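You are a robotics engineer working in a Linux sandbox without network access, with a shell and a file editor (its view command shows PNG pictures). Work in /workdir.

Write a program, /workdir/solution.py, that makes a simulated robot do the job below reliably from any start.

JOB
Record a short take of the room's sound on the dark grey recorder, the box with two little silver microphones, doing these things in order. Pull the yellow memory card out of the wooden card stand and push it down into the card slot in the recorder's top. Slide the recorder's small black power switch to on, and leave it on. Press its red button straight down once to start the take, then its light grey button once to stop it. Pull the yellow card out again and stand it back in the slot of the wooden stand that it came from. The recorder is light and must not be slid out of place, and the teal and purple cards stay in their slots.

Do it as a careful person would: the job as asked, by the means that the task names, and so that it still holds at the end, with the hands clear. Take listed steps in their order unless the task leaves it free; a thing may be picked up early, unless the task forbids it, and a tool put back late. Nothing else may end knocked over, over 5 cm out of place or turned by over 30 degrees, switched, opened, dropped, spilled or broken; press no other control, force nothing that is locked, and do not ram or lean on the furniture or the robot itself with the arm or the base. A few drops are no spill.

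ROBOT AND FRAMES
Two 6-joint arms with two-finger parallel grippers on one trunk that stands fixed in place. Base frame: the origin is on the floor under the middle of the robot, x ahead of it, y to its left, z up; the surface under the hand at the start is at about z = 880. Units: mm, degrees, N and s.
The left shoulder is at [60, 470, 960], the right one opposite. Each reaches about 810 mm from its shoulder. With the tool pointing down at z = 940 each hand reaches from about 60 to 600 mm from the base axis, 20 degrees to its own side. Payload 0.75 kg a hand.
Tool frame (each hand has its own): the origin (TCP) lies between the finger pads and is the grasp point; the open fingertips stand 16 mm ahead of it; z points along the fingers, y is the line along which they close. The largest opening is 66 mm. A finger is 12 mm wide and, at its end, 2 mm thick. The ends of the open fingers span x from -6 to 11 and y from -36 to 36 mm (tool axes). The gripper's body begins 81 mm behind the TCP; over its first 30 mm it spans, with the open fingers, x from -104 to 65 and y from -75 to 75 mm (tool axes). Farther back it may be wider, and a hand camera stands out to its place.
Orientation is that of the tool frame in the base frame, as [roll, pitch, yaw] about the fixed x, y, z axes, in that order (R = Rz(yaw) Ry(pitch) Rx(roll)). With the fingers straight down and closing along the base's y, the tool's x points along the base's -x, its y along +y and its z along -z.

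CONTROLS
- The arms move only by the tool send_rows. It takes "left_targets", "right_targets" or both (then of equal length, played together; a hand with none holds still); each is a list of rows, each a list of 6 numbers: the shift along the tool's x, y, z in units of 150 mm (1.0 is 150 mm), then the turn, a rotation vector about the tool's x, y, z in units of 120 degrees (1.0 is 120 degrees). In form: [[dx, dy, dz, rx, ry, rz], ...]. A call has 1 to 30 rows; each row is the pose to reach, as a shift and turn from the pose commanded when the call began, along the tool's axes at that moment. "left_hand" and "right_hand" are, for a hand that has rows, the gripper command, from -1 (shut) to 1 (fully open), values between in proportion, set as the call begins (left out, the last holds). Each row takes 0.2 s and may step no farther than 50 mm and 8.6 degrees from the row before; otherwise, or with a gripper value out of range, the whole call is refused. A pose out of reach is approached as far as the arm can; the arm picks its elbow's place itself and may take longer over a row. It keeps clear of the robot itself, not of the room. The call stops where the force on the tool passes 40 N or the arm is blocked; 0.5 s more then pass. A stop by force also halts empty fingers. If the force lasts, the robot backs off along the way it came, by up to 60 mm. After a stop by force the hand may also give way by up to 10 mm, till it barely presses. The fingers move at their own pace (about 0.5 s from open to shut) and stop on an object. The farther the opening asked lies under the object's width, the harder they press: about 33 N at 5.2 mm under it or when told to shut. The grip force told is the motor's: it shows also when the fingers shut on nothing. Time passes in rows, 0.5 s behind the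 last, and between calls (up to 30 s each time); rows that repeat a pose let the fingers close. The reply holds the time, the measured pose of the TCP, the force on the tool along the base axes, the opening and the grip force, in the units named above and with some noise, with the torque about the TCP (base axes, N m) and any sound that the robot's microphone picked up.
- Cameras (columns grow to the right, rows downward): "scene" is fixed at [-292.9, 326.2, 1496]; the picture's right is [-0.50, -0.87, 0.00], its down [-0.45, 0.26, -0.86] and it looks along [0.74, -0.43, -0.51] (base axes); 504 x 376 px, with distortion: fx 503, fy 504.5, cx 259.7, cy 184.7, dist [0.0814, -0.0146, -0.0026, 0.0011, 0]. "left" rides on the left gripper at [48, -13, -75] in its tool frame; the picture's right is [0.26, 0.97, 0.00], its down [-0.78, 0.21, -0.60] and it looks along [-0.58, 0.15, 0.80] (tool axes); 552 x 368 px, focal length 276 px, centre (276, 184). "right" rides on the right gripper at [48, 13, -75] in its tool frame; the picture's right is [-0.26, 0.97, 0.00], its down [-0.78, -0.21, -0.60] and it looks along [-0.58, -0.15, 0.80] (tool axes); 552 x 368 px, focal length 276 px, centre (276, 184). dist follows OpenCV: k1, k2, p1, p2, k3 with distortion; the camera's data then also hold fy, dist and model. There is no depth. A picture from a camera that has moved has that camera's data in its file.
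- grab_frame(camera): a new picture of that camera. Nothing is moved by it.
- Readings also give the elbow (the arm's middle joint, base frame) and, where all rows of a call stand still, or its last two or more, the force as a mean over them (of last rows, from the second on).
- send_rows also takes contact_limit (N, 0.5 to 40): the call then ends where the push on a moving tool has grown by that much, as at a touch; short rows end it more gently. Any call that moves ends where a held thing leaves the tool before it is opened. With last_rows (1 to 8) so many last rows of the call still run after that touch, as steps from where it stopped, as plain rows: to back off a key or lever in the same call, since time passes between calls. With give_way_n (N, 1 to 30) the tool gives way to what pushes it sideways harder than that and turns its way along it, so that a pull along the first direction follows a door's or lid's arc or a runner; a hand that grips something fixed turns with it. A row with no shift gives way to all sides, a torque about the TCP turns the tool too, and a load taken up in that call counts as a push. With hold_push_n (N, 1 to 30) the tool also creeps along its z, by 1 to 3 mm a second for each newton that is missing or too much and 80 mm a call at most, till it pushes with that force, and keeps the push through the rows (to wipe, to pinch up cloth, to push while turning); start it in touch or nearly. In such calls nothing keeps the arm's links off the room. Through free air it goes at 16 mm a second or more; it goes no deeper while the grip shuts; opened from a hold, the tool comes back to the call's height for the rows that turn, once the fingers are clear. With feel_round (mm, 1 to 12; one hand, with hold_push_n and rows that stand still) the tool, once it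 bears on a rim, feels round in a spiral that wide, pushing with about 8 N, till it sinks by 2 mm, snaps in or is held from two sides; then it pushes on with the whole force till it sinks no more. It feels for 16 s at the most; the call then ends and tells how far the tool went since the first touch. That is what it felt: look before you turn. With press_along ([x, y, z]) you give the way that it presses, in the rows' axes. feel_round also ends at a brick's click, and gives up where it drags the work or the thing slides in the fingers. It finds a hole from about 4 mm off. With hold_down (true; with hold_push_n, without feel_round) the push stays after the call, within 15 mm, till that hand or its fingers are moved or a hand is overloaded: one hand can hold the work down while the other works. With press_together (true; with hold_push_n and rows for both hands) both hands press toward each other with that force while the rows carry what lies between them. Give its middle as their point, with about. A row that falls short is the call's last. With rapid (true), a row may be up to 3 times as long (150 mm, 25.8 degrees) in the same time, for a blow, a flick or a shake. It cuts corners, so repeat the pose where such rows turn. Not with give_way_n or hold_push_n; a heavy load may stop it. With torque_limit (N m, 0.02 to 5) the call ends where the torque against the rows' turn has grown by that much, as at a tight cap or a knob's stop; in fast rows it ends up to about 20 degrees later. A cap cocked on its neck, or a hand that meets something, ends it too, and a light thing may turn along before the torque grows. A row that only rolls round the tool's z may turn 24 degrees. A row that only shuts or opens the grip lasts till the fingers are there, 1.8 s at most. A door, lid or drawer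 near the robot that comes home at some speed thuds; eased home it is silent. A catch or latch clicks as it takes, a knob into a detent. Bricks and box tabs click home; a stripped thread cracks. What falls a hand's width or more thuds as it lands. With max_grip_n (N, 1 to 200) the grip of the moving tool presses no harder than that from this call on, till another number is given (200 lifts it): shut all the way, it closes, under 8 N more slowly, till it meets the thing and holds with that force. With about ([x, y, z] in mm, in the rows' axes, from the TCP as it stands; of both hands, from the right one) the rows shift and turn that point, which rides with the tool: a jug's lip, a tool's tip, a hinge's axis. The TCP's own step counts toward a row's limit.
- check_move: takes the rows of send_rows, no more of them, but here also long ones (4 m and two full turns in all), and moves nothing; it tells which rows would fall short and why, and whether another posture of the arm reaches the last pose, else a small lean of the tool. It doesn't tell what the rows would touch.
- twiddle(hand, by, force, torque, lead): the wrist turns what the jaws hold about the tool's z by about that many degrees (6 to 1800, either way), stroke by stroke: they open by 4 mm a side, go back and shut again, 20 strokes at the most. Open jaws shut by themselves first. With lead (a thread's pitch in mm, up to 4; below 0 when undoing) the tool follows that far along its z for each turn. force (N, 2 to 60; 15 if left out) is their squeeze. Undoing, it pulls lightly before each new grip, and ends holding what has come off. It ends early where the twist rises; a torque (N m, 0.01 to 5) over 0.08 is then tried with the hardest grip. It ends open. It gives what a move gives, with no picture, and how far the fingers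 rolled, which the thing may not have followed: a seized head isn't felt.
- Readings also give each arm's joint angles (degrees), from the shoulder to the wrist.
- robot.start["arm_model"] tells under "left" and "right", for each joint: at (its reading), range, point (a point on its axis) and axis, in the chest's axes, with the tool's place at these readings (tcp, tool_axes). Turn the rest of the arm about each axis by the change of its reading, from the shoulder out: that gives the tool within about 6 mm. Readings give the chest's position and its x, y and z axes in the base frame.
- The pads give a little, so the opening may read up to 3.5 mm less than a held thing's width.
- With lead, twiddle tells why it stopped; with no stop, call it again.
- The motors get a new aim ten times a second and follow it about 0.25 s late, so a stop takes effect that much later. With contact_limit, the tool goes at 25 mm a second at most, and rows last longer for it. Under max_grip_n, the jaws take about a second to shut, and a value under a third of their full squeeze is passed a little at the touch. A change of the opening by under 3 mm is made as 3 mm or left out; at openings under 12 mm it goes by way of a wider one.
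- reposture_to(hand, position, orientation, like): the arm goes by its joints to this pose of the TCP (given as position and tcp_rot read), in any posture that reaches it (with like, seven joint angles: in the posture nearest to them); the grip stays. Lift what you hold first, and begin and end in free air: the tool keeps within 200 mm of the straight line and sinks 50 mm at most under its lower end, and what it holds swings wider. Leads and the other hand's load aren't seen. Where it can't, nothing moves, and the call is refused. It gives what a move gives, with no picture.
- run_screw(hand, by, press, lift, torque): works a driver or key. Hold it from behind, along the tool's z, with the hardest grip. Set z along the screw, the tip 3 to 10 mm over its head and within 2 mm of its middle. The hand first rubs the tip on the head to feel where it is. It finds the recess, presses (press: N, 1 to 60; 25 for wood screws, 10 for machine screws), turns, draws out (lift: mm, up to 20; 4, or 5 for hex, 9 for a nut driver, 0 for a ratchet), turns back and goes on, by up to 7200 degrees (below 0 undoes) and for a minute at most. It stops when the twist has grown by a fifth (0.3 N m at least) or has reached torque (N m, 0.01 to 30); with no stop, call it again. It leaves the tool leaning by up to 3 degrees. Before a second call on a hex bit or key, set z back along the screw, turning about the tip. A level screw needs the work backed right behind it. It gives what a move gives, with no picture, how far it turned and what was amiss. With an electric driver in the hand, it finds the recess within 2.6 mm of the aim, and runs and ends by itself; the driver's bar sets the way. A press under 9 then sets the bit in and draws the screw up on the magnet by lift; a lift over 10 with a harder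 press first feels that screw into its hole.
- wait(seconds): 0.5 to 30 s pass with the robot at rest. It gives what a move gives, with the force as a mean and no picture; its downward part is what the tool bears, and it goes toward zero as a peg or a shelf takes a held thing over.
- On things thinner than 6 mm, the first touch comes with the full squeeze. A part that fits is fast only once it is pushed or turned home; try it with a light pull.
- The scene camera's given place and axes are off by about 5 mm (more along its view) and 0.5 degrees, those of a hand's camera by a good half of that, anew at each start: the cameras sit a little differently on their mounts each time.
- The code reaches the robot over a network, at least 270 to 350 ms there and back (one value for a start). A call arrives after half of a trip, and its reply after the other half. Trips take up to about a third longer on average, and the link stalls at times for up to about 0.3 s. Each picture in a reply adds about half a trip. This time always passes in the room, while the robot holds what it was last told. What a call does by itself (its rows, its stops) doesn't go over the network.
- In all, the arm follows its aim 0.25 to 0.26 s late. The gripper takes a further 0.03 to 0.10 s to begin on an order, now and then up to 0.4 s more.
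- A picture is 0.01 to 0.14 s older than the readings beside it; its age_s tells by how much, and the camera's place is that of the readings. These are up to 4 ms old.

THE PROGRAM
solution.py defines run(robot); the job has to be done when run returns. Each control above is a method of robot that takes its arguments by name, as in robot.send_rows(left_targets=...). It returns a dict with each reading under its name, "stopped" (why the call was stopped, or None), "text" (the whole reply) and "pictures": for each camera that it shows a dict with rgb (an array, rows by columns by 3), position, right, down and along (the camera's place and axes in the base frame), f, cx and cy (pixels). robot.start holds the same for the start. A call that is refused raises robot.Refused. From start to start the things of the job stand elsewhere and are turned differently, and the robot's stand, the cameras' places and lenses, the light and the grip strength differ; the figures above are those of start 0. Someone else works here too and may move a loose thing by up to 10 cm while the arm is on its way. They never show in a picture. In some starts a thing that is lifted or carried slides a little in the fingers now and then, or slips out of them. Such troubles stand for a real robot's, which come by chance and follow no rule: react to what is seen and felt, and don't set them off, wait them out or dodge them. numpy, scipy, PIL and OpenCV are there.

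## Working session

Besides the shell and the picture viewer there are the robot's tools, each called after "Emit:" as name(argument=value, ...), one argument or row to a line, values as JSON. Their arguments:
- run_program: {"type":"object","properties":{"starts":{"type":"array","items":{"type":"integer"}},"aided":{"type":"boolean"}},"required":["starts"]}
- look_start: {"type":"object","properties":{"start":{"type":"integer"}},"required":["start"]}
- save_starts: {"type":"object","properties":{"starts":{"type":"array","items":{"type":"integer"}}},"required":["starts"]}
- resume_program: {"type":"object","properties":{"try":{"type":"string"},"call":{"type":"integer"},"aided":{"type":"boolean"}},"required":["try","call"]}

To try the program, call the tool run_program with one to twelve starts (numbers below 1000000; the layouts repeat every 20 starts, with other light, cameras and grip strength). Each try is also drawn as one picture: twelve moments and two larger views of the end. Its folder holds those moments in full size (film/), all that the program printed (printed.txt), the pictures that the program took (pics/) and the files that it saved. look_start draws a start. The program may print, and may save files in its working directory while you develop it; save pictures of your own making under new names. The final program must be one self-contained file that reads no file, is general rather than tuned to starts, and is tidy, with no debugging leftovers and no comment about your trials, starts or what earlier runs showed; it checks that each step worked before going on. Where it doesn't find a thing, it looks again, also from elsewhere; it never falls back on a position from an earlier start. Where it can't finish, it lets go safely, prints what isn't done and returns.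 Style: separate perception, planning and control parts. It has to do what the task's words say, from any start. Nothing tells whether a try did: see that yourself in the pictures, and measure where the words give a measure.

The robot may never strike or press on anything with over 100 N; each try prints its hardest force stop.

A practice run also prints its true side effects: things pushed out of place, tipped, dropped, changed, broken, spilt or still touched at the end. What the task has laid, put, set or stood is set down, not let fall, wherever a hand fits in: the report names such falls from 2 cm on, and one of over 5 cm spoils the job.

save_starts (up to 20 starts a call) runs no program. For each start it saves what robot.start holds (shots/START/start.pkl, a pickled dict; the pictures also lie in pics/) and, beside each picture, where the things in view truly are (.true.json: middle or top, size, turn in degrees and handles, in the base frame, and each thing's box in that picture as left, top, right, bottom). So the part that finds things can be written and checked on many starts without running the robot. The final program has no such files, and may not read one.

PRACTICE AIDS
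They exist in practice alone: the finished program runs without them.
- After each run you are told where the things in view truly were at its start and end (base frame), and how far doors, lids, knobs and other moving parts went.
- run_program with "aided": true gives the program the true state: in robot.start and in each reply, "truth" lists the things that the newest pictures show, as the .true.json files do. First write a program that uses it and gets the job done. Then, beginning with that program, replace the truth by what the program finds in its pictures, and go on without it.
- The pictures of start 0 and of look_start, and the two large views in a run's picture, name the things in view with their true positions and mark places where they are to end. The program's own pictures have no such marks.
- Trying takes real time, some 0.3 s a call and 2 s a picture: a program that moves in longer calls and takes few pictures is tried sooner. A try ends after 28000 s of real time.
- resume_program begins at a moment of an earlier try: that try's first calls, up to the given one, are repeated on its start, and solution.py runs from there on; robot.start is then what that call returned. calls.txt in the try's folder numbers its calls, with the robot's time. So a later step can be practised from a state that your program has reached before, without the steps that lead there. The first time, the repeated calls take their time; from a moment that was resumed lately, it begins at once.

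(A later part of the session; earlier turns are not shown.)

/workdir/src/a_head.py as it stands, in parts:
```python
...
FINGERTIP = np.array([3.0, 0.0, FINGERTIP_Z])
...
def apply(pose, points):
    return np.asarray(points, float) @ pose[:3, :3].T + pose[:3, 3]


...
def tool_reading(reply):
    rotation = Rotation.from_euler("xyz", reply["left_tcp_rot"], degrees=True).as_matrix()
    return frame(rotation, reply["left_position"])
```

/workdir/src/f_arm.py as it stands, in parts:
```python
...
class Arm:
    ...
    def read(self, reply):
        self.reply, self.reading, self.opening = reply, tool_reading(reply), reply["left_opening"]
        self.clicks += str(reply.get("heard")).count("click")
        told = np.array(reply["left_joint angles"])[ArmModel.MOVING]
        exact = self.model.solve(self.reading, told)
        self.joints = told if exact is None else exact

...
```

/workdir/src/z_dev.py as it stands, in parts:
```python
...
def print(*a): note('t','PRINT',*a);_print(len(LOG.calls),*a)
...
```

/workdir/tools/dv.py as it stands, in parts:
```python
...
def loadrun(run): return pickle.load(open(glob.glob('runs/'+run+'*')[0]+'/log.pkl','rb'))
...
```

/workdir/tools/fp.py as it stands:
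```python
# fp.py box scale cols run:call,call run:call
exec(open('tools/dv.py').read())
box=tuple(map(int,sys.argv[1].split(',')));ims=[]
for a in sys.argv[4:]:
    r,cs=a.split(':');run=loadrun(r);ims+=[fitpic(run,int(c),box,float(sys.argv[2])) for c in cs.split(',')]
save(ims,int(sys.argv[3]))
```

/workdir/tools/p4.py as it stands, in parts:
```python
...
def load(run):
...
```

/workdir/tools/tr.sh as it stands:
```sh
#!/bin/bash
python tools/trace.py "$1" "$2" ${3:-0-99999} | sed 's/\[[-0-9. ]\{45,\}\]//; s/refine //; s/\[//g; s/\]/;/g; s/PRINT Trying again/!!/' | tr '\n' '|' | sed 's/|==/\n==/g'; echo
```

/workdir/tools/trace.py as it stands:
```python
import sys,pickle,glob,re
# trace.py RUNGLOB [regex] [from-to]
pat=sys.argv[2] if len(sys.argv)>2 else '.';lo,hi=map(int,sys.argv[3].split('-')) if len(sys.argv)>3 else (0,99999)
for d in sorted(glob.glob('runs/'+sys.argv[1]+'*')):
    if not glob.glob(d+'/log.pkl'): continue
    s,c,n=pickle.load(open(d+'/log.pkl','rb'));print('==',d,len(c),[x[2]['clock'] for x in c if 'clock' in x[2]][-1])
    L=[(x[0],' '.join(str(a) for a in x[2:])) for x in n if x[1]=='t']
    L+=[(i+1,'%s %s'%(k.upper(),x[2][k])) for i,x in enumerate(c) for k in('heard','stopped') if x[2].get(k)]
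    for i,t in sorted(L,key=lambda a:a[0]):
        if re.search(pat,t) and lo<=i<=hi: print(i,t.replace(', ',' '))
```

```bash
cd /workdir; cat > tools/moved.py <<'E'
# moved.py RUNGLOB : when things truly moved (aided runs)
import sys,pickle,glob,numpy as np
for d in sorted(glob.glob('runs/'+sys.argv[1]+'*')):
    if not glob.glob(d+'/log.pkl'): continue
    s,c,n=pickle.load(open(d+'/log.pkl','rb'));last={};out=[]
    for i,x in enumerate(c,1):
        for t in x[2].get('truth',[]):
            k={"recorder's card slot":'R',"card stand's left slot":'S'}.get(t['name'])
            if not k: continue
            p=np.r_[(t.get('top') or t.get('centre'))[:2],t['yaw']]
            if k in last and np.abs(p-last[k][1]).max()>0: out.append('%s%d-%d:%s'%(k,last[k][0],i,','.join('%d'%a for a in p-last[k][1])))
            last[k]=(i,p)
    print(d[5:],' '.join(out))
E
python tools/moved.py 017; tools/tr.sh 017_start2 'lower|PRINT|HEARD|travel|card [TF]' ;  tools/tr.sh 017_start7 'lower|PRINT|HEARD|travel|card [TF]'
```

```text
017_start17 S39-40:-1,0,0 S40-41:0,0,1 R182-183:2,0,0 S338-339:0,0,-1 S340-341:0,0,1 S342-343:0,0,-1 S345-346:0,-1,0
017_start2 R71-72:0,-1,0 R101-102:1,0,0 R118-119:0,-1,0 R134-135:1,-1,0 R160-161:1,0,0 R161-162:0,-1,0 S256-257:0,-1,0
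017_start4 S45-46:-2,0,1 R176-177:0,-1,0 S367-368:1,0,0
017_start7 R140-141:-1,0,0 R142-143:1,0,0 R143-144:6,0,2 R205-206:1,0,0 S230-231:0,-1,0 S293-294:0,1,0 S303-304:-1,0,0
== runs/017_start2 271 333.6|23 lower 0.2 -1.4 14.6; 1.9|31 lower 0.5 0.4 8.4; 2.1|37 card False 0.3 0.0 -0.6 -0.0 1.9; -3.5 0.0 35.5; 25.0|39 card True 1.0 0.1 -0.2 -0.1 0.9; -3.7 -0.1 35.6; 26.0|52 lower -0.6 0.6 7.0; 0.8|57 lower -0.0 0.1 2.7; 0.4|63 lower 0.1 -0.6 -4.7; 0.2|74 lower 1.0 -1.4 -12.5; 6.6|81 switch_travel 0.0|98 lower -0.4 0.0 5.1; 1.0|105 switch_travel 12.0|118 lower -0.3 -0.1 6.2; 0.8|119 HEARD click|134 lower 0.1 0.5 4.9; 0.0|135 HEARD click|154 lower -0.2 0.1 13.7; 1.7|160 lower 0.6 -0.6 7.1; 0.0|165 card False 0.33 -0.0 0.3 0.0 0.7; -3.9 0.0 33.9; 25.2|167 card True 1.0 0.1 0.4 -0.1 0.2; -4.3 -0.1 33.8; 25.4|179 lower 0.3 -0.2 7.5; 1.3|184 lower -1.1 1.0 0.9; 0.0|197 lower -0.7 0.8 5.7; 0.0|200 lower -1.0 -0.1 2.5; 0.0|213 lower -0.5 0.7 7.2; 0.8|217 lower 0.4 0.2 1.6; 0.0|223 lower 0.5 -2.7 -0.5; 5.1|223 !!: the card met the rim of the card stand's slot.|229 card False 0.3 0.0 -0.1 -0.0 0.6; -4.3 -0.1 33.8; 25.4|231 card True 1.0 0.0 0.0 -0.0 -0.0; -4.3 -0.1 33.8; 25.4|243 lower 0.1 0.3 6.2; 1.1|247 lower 0.7 -0.5 2.0; 0.0|253 lower 0.1 -0.1 -5.3; 0.8|264 lower 0.9 -1.3 -12.7; 6.3|269 PRINT The take is recorded and the yellow card is back in the stand.|
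== runs/017_start7 309 386.4|25 lower 0.4 0.3 13.6; 1.8|30 lower -1.1 0.3 5.8; 0.0|36 card True 1.0 0.1 0.1 -0.1 -0.1; -5.3 -0.1 32.0; 34.3|48 lower -0.6 0.5 6.8; 0.0|54 lower -0.4 -0.4 0.1; 0.3|60 lower 0.1 0.1 -2.9; 4.5|60 !!: the card met the rim of the recorder's slot.|66 card True 1.0 0.0 0.1 0.0 0.2; -5.4 -0.1 31.9; 34.5|79 lower 0.6 -0.1 7.0; 1.1|81 lower -0.9 0.3 0.7; 0.0|96 lower -0.2 0.4 7.4; 1.8|100 lower 0.6 -0.1 2.0; 0.0|106 lower -0.3 0.0 -3.8; 5.0|116 lower 0.5 -0.9 -12.5; 6.3|123 switch_travel 0.0|139 lower 0.1 0.1 5.3; 2.7|146 switch_travel 12.2|159 lower -0.5 0.4 6.4; 0.0|160 HEARD click|161 HEARD click|181 lower -0.2 -0.8 6.4; 5.6|182 HEARD click|197 lower -0.1 -0.2 14.4; 0.6|205 lower -0.6 -0.2 6.0; 0.4|211 card True 1.0 0.0 -0.3 -0.0 0.3; -5.8 -0.0 31.9; 35.5|224 lower 0.3 0.2 4.3; 1.4|226 lower 0.4 0.6 1.5; 0.0|233 lower 0.2 -1.8 -1.4; 5.5|233 !!: the card met the rim of the card stand's slot.|239 card True 1.0 0.0 0.0 0.0 -0.1; -5.8 -0.1 31.9; 35.4|252 lower -0.6 -0.5 6.0; 0.3|255 lower -0.7 -0.4 2.5; 0.0|273 lower -0.5 0.1 6.2; 6.3|281 lower 0.3 0.2 2.5; 5.4|289 lower 0.7 0.3 -4.5; 3.6|302 lower -0.6 -0.8 -13.3; 6.8|307 PRINT The take is recorded and the yellow card is back in the stand.|
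```

```bash
cd /workdir; cat > tools/calls.py <<'E'
# calls.py RUN lo-hi
exec(open('tools/dv.py').read())
s,c,n=loadrun(sys.argv[1])
for rng in sys.argv[2:]:
  lo,hi=map(int,rng.split('-'))
  for i in range(lo,hi+1):
    nm,k,r=c[i-1][:3]
    if nm!='send_rows': print(i,nm);continue
    T={t['name']:t for t in r.get('truth',[])}
    def g(n,key): return T[n].get(key) if n in T else None
    st=[round(T[n].get('value',T[n].get('slid',np.nan)),1) if n in T else None for n in ('recorder power switch',"recorder's red button","recorder's grey button")]
    print(i,r['clock'],len(k['left_targets']),'tip',apply(tool_reading(r),FINGERTIP),'open',r['left_opening'],r['left_gripper_force'],'F',r['left_wrist_force'],r.get('heard'),st)
E
python - <<'E'
import pickle
s,c,n=pickle.load(open('runs/017_start7/log.pkl','rb'))
print([t for t in c[159][2]['truth'] if 'red' in t['name'] or 'power' in t['name']])
E
python tools/calls.py 017_start7 138-145 157-162 179-183
```

```text
[{'name': 'recorder power switch', 'centre': [547.0, 119.0, 923.0], 'moves': 'slides', 'axis': [1.0, 0.03, 0.0], 'now': 12.0, 'shut_open': [0.0, 12.0]}, {'name': "recorder's red button", 'centre': [538.0, 233.0, 918.0], 'moves': 'slides', 'axis': [0.0, 0.0, -1.0], 'now': 1.9, 'shut_open': [0.0, 2.0]}]
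138 171.5 1 tip [540.87 121.42 918.62] open 45.5 0.1 F [5.9, -1.8, 5.2] None [nan, nan, nan]
139 172.4 1 tip [541.2  121.22 917.92] open 45.5 0.0 F [6.7, -2.5, 6.4] None [nan, nan, nan]
140 175.1 4 tip [540.57 121.84 914.9 ] open 30.7 0.0 F [7.7, -3.7, 5.4] None [nan, nan, nan]
141 177.6 4 tip [540.11 122.15 915.  ] open 19.1 0.4 F [-13.9, 6.4, -1.0] None [nan, nan, nan]
142 179.4 4 tip [540.35 122.15 914.8 ] open 13.9 1.7 F [5.1, -1.2, 4.8] None [nan, nan, nan]
143 181.4 4 tip [540.01 122.05 914.9 ] open 10.6 13.3 F [-14.1, 6.0, 0.4] None [nan, nan, nan]
144 183.0 3 tip [540.62 120.9  914.83] open 30.4 0.3 F [-13.0, 6.7, -0.1] None [nan, nan, nan]
145 185.8 10 tip [540.73 120.13 944.62] open 30.4 0.0 F [-0.1, 0.3, -7.1] None [nan, nan, nan]
157 199.6 1 tip [538.21 231.72 927.34] open 0.0 23.1 F [4.5, -0.7, 5.9] None [nan, nan, nan]
158 200.6 1 tip [538.   231.22 926.54] open 0.0 23.9 F [0.6, 0.3, 5.5] None [nan, nan, nan]
159 201.6 1 tip [536.94 231.65 923.03] open 0.0 23.5 F [6.1, -1.4, 5.9] None [nan, nan, nan]
160 202.9 2 tip [537.85 231.02 918.34] open 0.0 24.0 F [4.7, -1.9, 7.7] click [nan, nan, nan]
161 204.8 5 tip [535.97 231.47 933.32] open 0.0 23.7 F [0.8, 0.1, -8.3] click [nan, nan, nan]
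162 207.0 7 tip [560.42 207.19 977.56] open 66.0 0.1 F [-19.6, 7.9, -5.0] None [nan, nan, nan]
179 225.9 1 tip [539.64 186.94 924.07] open 0.0 23.2 F [18.3, -7.8, 2.1] None [nan, nan, nan]
180 226.9 1 tip [539.77 186.21 923.98] open 0.0 23.6 F [18.4, -9.3, 1.7] None [nan, nan, nan]
181 227.9 1 tip [539.17 185.51 922.68] open 0.0 23.4 F [22.5, -10.0, 4.0] None [nan, nan, nan]
182 229.1 2 tip [539.66 185.19 917.7 ] open 0.0 23.4 F [21.0, -10.2, 5.9] click [nan, nan, nan]
183 231.5 8 tip [539.12 184.99 936.2 ] open 0.0 23.5 F [0.0, 0.2, -7.8] None [nan, nan, nan]
```

```bash
cd /workdir; cat > tools/mouth.py <<'E'
# mouth.py RUNGLOB : estimate vs truth of the card near a slot
import sys,pickle,glob,numpy as np
for d in sorted(glob.glob('runs/'+sys.argv[1]+'*')):
    if not glob.glob(d+'/log.pkl'): continue
    s,c,n=pickle.load(open(d+'/log.pkl','rb'));held=False;out=[]
    for x in n:
        if x[1]=='look': held=x[9] is not None
        if x[1]=='t' and x[2]=='lower' and held and -8<x[3][2]<3.5:
            T={t['name']:t for t in c[x[0]-1][2].get('truth',[])}
            if 'memory card' not in T: continue
            p=np.array(T['memory card']['centre']);k="card stand's left slot" if p[2]<925 and abs(p[1]-T.get("card stand's left slot",{'top':[0,1e3]})['top'][1])<20 else "recorder's card slot"
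            if k not in T: continue
            q=p-T[k]['top']-[0,0,28]
            out.append('%s%d e%.1f,%.1f,%.1f t%d,%d,%d/%d%s'%('S' if 'stand' in k else 'R',x[0],*x[3],*q,T['memory card']['tilt'],'!' if x[4]>4.4 and x[3][2]>-3.5 else ''))
    print(d[5:],' | '.join(out))
E
python tools/mouth.py 017; tools/tr.sh 017_start4 . 46-58; python tools/fp.py 100,0,460,368 1.2 4 017_start4:54,246 017_start17:46 017_start2:214
```

```text
017_start17 R73 e-0.6,-0.4,0.3 t-46,-125,-32/0 | R77 e-0.1,0.0,0.1 t-46,-125,-32/0! | R100 e-0.8,0.3,1.7 t-46,-125,-32/0 | R120 e-0.9,0.2,0.6 t-46,-125,-32/0 | R140 e-0.2,-0.0,-0.6 t-46,-125,-32/0 | R144 e0.1,-0.5,-4.8 t-46,-125,-32/0 | R275 e-1.2,-0.8,0.7 t-48,-125,-32/0 | R304 e0.3,-0.3,2.4 t-48,-125,-32/0! | R309 e-0.3,-0.3,0.2 t-48,-125,-32/0! | R331 e0.3,-0.1,-0.0 t-48,-125,-32/0 | R337 e0.1,-0.3,-5.5 t-48,-125,-32/0
017_start2 R57 e-0.0,0.1,2.7 t-45,-170,-32/0 | R63 e0.1,-0.6,-4.7 t-45,-170,-32/0 | R184 e-1.1,1.0,0.9 t-48,-166,-32/0 | R200 e-1.0,-0.1,2.5 t-48,-166,-32/0 | R217 e0.4,0.2,1.6 t-48,-166,-32/0 | R223 e0.5,-2.7,-0.5 t-48,-166,-32/0! | R247 e0.7,-0.5,2.0 t-48,-166,-32/0 | R253 e0.1,-0.1,-5.3 t-48,-166,-32/0
017_start4 R74 e-0.4,-0.3,2.0 t-45,-170,-32/0 | R82 e0.3,0.8,-4.8 t-45,-170,-32/0 | R201 e0.2,-0.7,2.5 t-45,-169,-32/0 | R227 e-1.5,0.5,2.1 t-45,-169,-32/0 | R247 e-0.2,-0.1,0.8 t-45,-169,-32/0 | R252 e1.0,-1.8,-0.3 t-45,-169,-32/0! | R283 e0.2,0.3,2.6 t-45,-169,-32/0 | R288 e0.8,0.1,1.1 t-45,-169,-32/0! | R319 e-0.1,0.4,2.4 t-45,-169,-32/0 | R328 e-0.5,-0.4,-3.3 t-45,-169,-32/0! | R352 e-0.2,-0.1,2.5 t-45,-169,-32/0 | R358 e0.2,0.5,-4.8 t-45,-169,-32/0
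017_start7 R54 e-0.4,-0.4,0.1 t-45,-170,-32/0 | R60 e0.1,0.1,-2.9 t-45,-170,-32/0! | R81 e-0.9,0.3,0.7 t-45,-170,-32/0 | R100 e0.6,-0.1,2.0 t-45,-170,-32/0 | R106 e-0.3,0.0,-3.8 t-45,-170,-32/0 | R226 e0.4,0.6,1.5 t-52,-170,-32/0 | R233 e0.2,-1.8,-1.4 t-52,-171,-32/0! | R255 e-0.7,-0.4,2.5 t-52,-171,-32/0 | R281 e0.3,0.2,2.5 t-52,-171,-32/0! | R289 e0.7,0.3,-4.5 t-52,-171,-32/0
== runs/017_start4 375 489.7|46 move -2.3 0.6 -6.3; -0.2 -1.2 -0.0 0.1 -0.2 -0.1; 58.4|47 move 1.0 0.7 -0.5; -0.1 -1.1 -0.3 0.0 0.1 0.1; 54.1|48 move 0.8 -0.5 -0.3; -0.1 -1.3 -0.1 0.0 0.2 0.2; 48.7|49 move 1.3 0.6 2.4; -0.0 -1.1 0.1 0.2 0.1 -0.1; 66.4|50 reco other False (3 13) |50 card main True (101 102) |50 card True 1.0 0.1 -0.2 -0.1 -0.6; -4.6 -0.1 34.8; 25.2|51 move -1.5 -1.6 3.1; -0.2 -1.0 0.4 0.2 -0.2 -0.4; 51.2|52 card other True (71 72) |52 reco main True (39 63) |53 move 1.0 0.4 -2.8; -0.1 -1.4 1.1 0.0 -0.7 -0.3; 54.8|54 card other True (61 61) |54 reco main False (38 89) |54 !!: the recorder isn't where it was.|55 move -1.1 0.0 -5.6; -0.1 -1.4 0.1 -0.1 -0.2 0.3; 51.0|56 move -0.7 0.6 7.2; -0.0 -0.5 0.2 -0.0 -0.4 0.1; 97.2|57 card other False (0 0) |57 reco main True (184 205) |58 move 0.7 2.5 -2.5; 0.2 -0.4 -0.2 -0.0 -0.3 0.1; 68.5|Traceback (most recent call last):
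  File "/workdir/tools/fp.py", line 5, in <module>
    r,cs=a.split(':');run=loadrun(r);ims+=[fitpic(run,int(c),box,float(sys.argv[2])) for c in cs.split(',')]
                                           ~~~~~~^^^^^^^^^^^^^^^^^^^^^^^^^^^^^^^^^^^
  File "<string>", line 14, in fitpic
  File "<string>", line 9, in lookat
IndexError: list index out of range
```

```bash
cd /workdir; sed -i "s/T={t\['name'\]:t for t in c\[x\[0\]-1\]\[2\].get('truth',\[\])}/T={t['name']:t for t in c[x[0]-1][2].get('truth',[])[::-1]}/" tools/mouth.py; python tools/mouth.py 017;  python tools/fp.py 100,0,460,368 1.2 4 017_start4:54,243 017_start17:46 017_start2:213 2>&1 | tail -1; python tools/trace.py 017_start4 refine 228-247 | cut -c1-100;python tools/trace.py 017_start2 refine 200-217 | cut -c1-100
```

```text
017_start17 R73 e-0.6,-0.4,0.3 t-1,0,0/2 | R77 e-0.1,0.0,0.1 t0,0,0/2! | R100 e-0.8,0.3,1.7 t-1,0,1/3 | R120 e-0.9,0.2,0.6 t-1,0,0/3 | R140 e-0.2,-0.0,-0.6 t0,0,-1/3 | R144 e0.1,-0.5,-4.8 t0,-1,-5/3 | S275 e-1.2,-0.8,0.7 t0,-9,1/0 | S304 e0.3,-0.3,2.4 t0,-8,2/2! | S309 e-0.3,-0.3,0.2 t0,-8,0/2! | S331 e0.3,-0.1,-0.0 t0,-1,0/3 | S337 e0.1,-0.3,-5.5 t0,-1,-6/3
017_start2 R57 e-0.0,0.1,2.7 t0,0,3/1 | R63 e0.1,-0.6,-4.7 t0,-1,-4/1 | S184 e-1.1,1.0,0.9 t-1,1,1/0 | S200 e-1.0,-0.1,2.5 t-1,0,3/1 | S217 e0.4,0.2,1.6 t0,0,2/0 | S223 e0.5,-2.7,-0.5 t0,-3,0/1! | S247 e0.7,-0.5,2.0 t1,-2,2/1 | S253 e0.1,-0.1,-5.3 t0,-1,-5/1
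017_start4 R74 e-0.4,-0.3,2.0 t0,0,2/0 | R82 e0.3,0.8,-4.8 t0,1,-5/0 | S201 e0.2,-0.7,2.5 t1,-6,2/1 | S227 e-1.5,0.5,2.1 t-1,-5,3/1 | S247 e-0.2,-0.1,0.8 t0,-5,1/1 | S252 e1.0,-1.8,-0.3 t1,-7,0/1! | S283 e0.2,0.3,2.6 t0,0,2/1 | S288 e0.8,0.1,1.1 t1,0,1/1! | S319 e-0.1,0.4,2.4 t0,2,2/1 | S328 e-0.5,-0.4,-3.3 t-1,1,-4/2! | S352 e-0.2,-0.1,2.5 t0,-1,3/1 | S358 e0.2,0.5,-4.8 t0,0,-5/1
017_start7 R54 e-0.4,-0.4,0.1 t-2,-1,1/4 | R60 e0.1,0.1,-2.9 t-1,0,-2/4! | R81 e-0.9,0.3,0.7 t-2,0,1/3 | R100 e0.6,-0.1,2.0 t-1,0,2/4 | R106 e-0.3,0.0,-3.8 t-2,0,-4/4 | S226 e0.4,0.6,1.5 t0,-9,3/3 | S233 e0.2,-1.8,-1.4 t0,-10,0/3! | S255 e-0.7,-0.4,2.5 t-1,1,3/2 | S281 e0.3,0.2,2.5 t0,2,4/2! | S289 e0.7,0.3,-4.5 t0,2,-3/3
IndexError: list index out of range
== runs/017_start4 375 489.7
229 refine reco other False (0 0) [0.8 -2.7 -0.1 885.3 500.0 184.8 -1.0 476.7 -0.3 0.1]
229 refine card main True (60 64) [0.8 -2.8 -0.1 884.7 499.5 184.8 -1.0 476.0 -0.3 0.1]
231 refine reco other False (0 0) [0.8 -2.8 -0.1 884.7 499.5 184.8 -1.0 476.0 -0.3 0.1]
231 refine card main True (56 59) [0.8 -2.8 -0.1 884.9 499.5 184.8 -1.0 476.1 -0.3 0.1]
242 refine reco other False (0 0) [0.8 -2.8 -0.1 884.9 499.5 184.8 -1.0 476.1 -0.3 0.1]
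242 refine card main True (50 50) [0.8 -2.8 -0.1 884.8 499.6 184.8 -0.9 476.2 -0.3 0.1]
== runs/017_start2 271 333.6
202 refine reco other False (0 0) [1.8 -2.5 -5.1 884.4 301.1 178.5 -0.9 275.5 -2.0 -1.2]
202 refine card main True (58 59) [1.9 -2.6 -5.1 884.4 300.7 178.5 -0.9 274.9 -1.9 -1.2]
204 refine reco other False (0 0) [1.9 -2.6 -5.1 884.4 300.7 178.5 -0.9 274.9 -1.9 -1.2]
204 refine card main True (51 51) [1.9 -2.7 -5.1 884.4 301.0 178.5 -0.9 275.2 -1.9 -1.2]
214 refine reco other False (0 0) [1.9 -2.7 -5.1 884.4 301.0 178.5 -0.9 275.2 -1.9 -1.2]
214 refine card main True (47 47) [1.9 -2.7 -5.2 884.3 301.0 178.5 -0.9 275.3 -2.0 -1.2]
```

```bash
cd /workdir; python tools/trace.py 017_start4 'refine card|card T' 175-200 | cut -c1-100; python tools/fp.py 130,0,430,300 1.25 4 017_start4:54,229,231,242 017_start17:46 017_start2:202,204,214 2>&1 | tail -1
```

```text
== runs/017_start4 375 489.7
181 refine card main True (91 102) [0.8 -2.5 -0.1 883.3 499.3 184.8 -0.9 475.8 -0.3 0.1]
181 card True 1.0 [0.2 1.0 -0.2 -0.6] [-4.5 -0.2 34.1] 24.3
183 refine card main True (59 63) [0.9 -2.5 -0.1 884.3 499.3 184.8 -1.0 475.7 -0.2 0.1]
185 refine card main True (55 56) [0.9 -2.6 -0.1 884.6 499.5 184.8 -1.0 476.1 -0.2 0.1]
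198 refine card main True (49 49) [0.8 -2.6 -0.1 884.6 499.7 184.8 -1.0 476.3 -0.2 0.1]
```

View /workdir/pics/a.png

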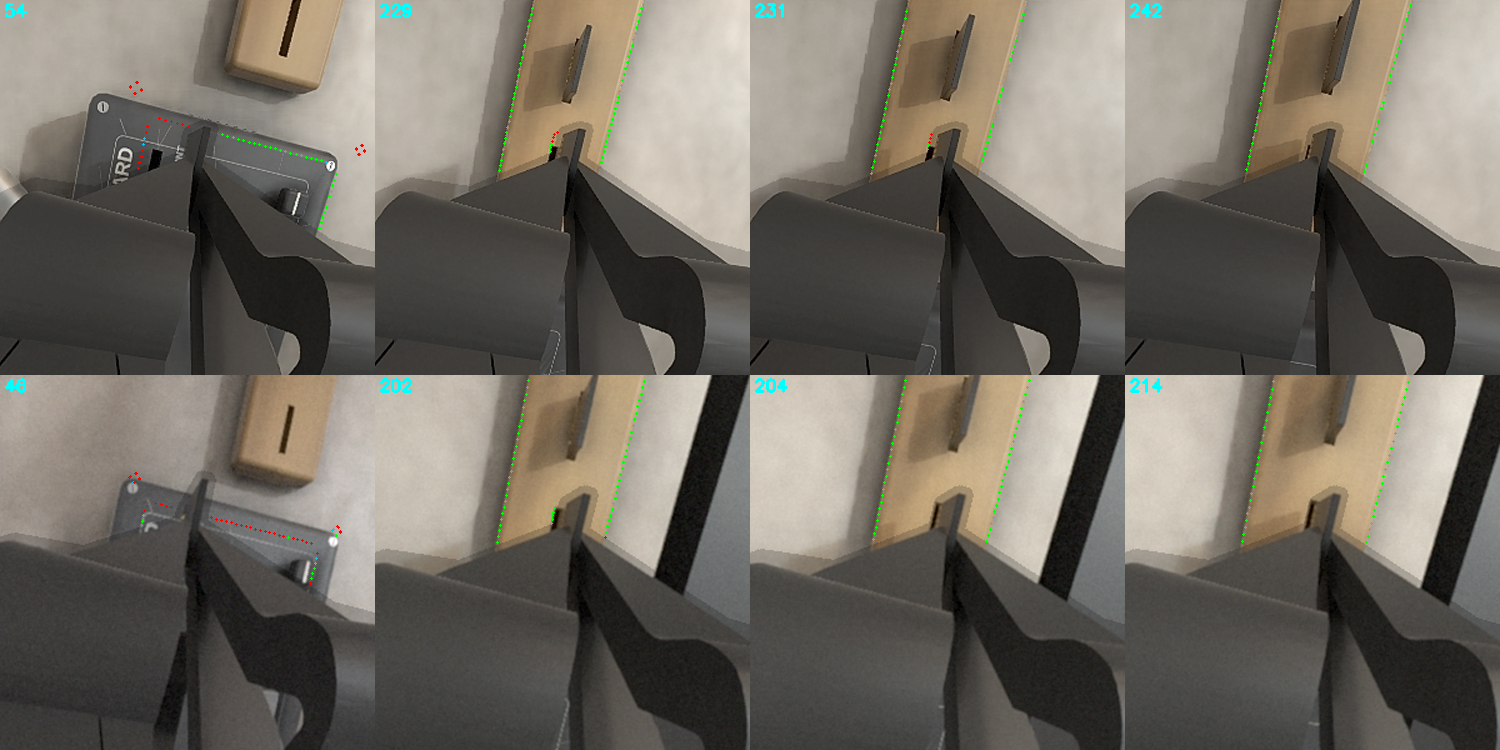

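```bash
cd /workdir; python tools/trace.py 017_start4 'refine.*True' 0-262 | cut -c1-100 | awk '{$2="";print}' | sed 's/True //; s/main //' | awk 'NR<=14||NR%3==0||NR>38' ; python tools/fp.py 0,0,552,368 1 3 017_start4:50,52,181 2>&1 | tail -1
```

```text
==  375 489.7
4  reco (319 342) [1.2 -2.5 0.1 883.9 495.5 184.1 -0.6 477.0 8.0 0.0]
6  reco (318 338) [1.3 -2.5 -2.2 884.3 496.2 183.4 -2.9 477.7 7.5 0.0]
8  card (119 119) [0.4 -2.7 -2.0 878.7 496.3 183.4 -2.7 478.6 8.4 -1.6]
10  card (117 117) [0.2 -2.7 -3.9 879.7 496.7 182.8 -4.4 478.8 6.4 -3.4]
12  card (85 85) [0.9 -3.4 -1.5 883.9 493.9 181.3 -2.9 476.3 5.6 -2.0]
14  card (51 51) [1.0 -3.4 -1.2 884.4 494.3 180.7 -2.7 477.0 5.0 -1.8]
34  card (53 53) [0.9 -3.3 -1.2 884.3 494.3 180.7 -2.7 476.8 4.9 -1.8]
50  card (101 102) [1.1 -3.3 -1.0 884.5 494.4 180.5 -2.4 477.1 4.6 -0.8]
52  card other (71 72) [1.3 -3.2 -0.7 884.6 492.1 178.5 -2.2 474.1 2.4 -0.6]
52  reco (39 63) [1.3 -3.3 -1.0 884.6 489.1 176.1 -2.0 473.7 2.6 -0.8]
54  card other (61 61) [1.2 -3.1 -1.0 884.7 488.8 175.6 -1.9 473.5 1.9 -0.8]
57  reco (184 205) [1.4 -2.5 -1.4 885.0 495.0 178.6 -1.9 473.6 2.6 -1.0]
59  card (101 101) [1.2 -2.7 -1.4 883.2 495.7 179.9 -1.9 474.8 5.3 -1.1]
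61  card other (66 67) [1.5 -2.8 -1.4 883.7 493.3 177.3 -2.0 471.9 2.5 -1.2]
63  reco (58 61) [1.5 -2.6 -1.1 884.1 498.9 185.1 -1.9 472.3 1.5 -0.9]
99  card other (64 66) [0.9 -2.6 -1.4 881.7 499.7 186.0 -2.1 473.0 2.0 -0.9]
103  reco (207 235) [0.9 -2.9 -1.2 885.3 498.9 183.6 -1.5 473.1 0.6 -0.9]
126  reco (127 129) [1.2 -3.1 -0.8 884.0 496.0 182.5 -1.0 472.2 -1.0 -0.5]
144  reco (112 113) [1.3 -3.1 -0.6 883.7 496.9 182.9 -0.8 473.2 -0.8 -0.4]
159  reco (341 375) [1.2 -2.7 0.1 884.1 498.5 184.3 -0.8 474.8 0.3 -0.0]
170  reco (119 138) [1.1 -2.7 0.0 884.9 498.5 183.7 -0.7 474.8 -0.8 0.0]
183  card (59 63) [0.9 -2.5 -0.1 884.3 499.3 184.8 -1.0 475.7 -0.2 0.1]
185  card (55 56) [0.9 -2.6 -0.1 884.6 499.5 184.8 -1.0 476.1 -0.2 0.1]
198  card (49 49) [0.8 -2.6 -0.1 884.6 499.7 184.8 -1.0 476.3 -0.2 0.1]
203  card (57 61) [0.8 -2.6 -0.1 884.2 499.5 184.8 -1.0 476.0 -0.3 0.1]
205  card (57 58) [0.8 -2.6 -0.1 884.4 499.5 184.8 -1.0 476.0 -0.2 0.1]
226  card (50 50) [0.8 -2.7 -0.1 885.3 500.0 184.8 -1.0 476.7 -0.3 0.1]
229  card (60 64) [0.8 -2.8 -0.1 884.7 499.5 184.8 -1.0 476.0 -0.3 0.1]
231  card (56 59) [0.8 -2.8 -0.1 884.9 499.5 184.8 -1.0 476.1 -0.3 0.1]
242  card (50 50) [0.8 -2.8 -0.1 884.8 499.6 184.8 -0.9 476.2 -0.3 0.1]
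256  reco other (117 119) [0.9 -2.5 -0.1 884.9 499.1 183.9 -1.0 475.9 -0.9 0.1]
256  card (116 116) [0.6 -2.4 -0.1 883.7 499.3 183.9 -0.8 476.3 4.3 0.2]
258  reco other (81 83) [0.6 -2.5 -0.2 883.6 498.9 184.0 -1.0 475.8 4.4 0.2]
258  card (102 102) [0.5 -2.5 -0.2 883.4 498.9 184.0 -0.9 475.5 4.5 0.1]
260  card (56 56) [0.6 -2.5 -0.1 884.6 499.3 184.1 -0.9 475.9 4.5 0.1]
262  card (56 56) [0.6 -2.5 -0.1 884.5 499.3 184.1 -0.9 475.9 4.5 0.0]
```

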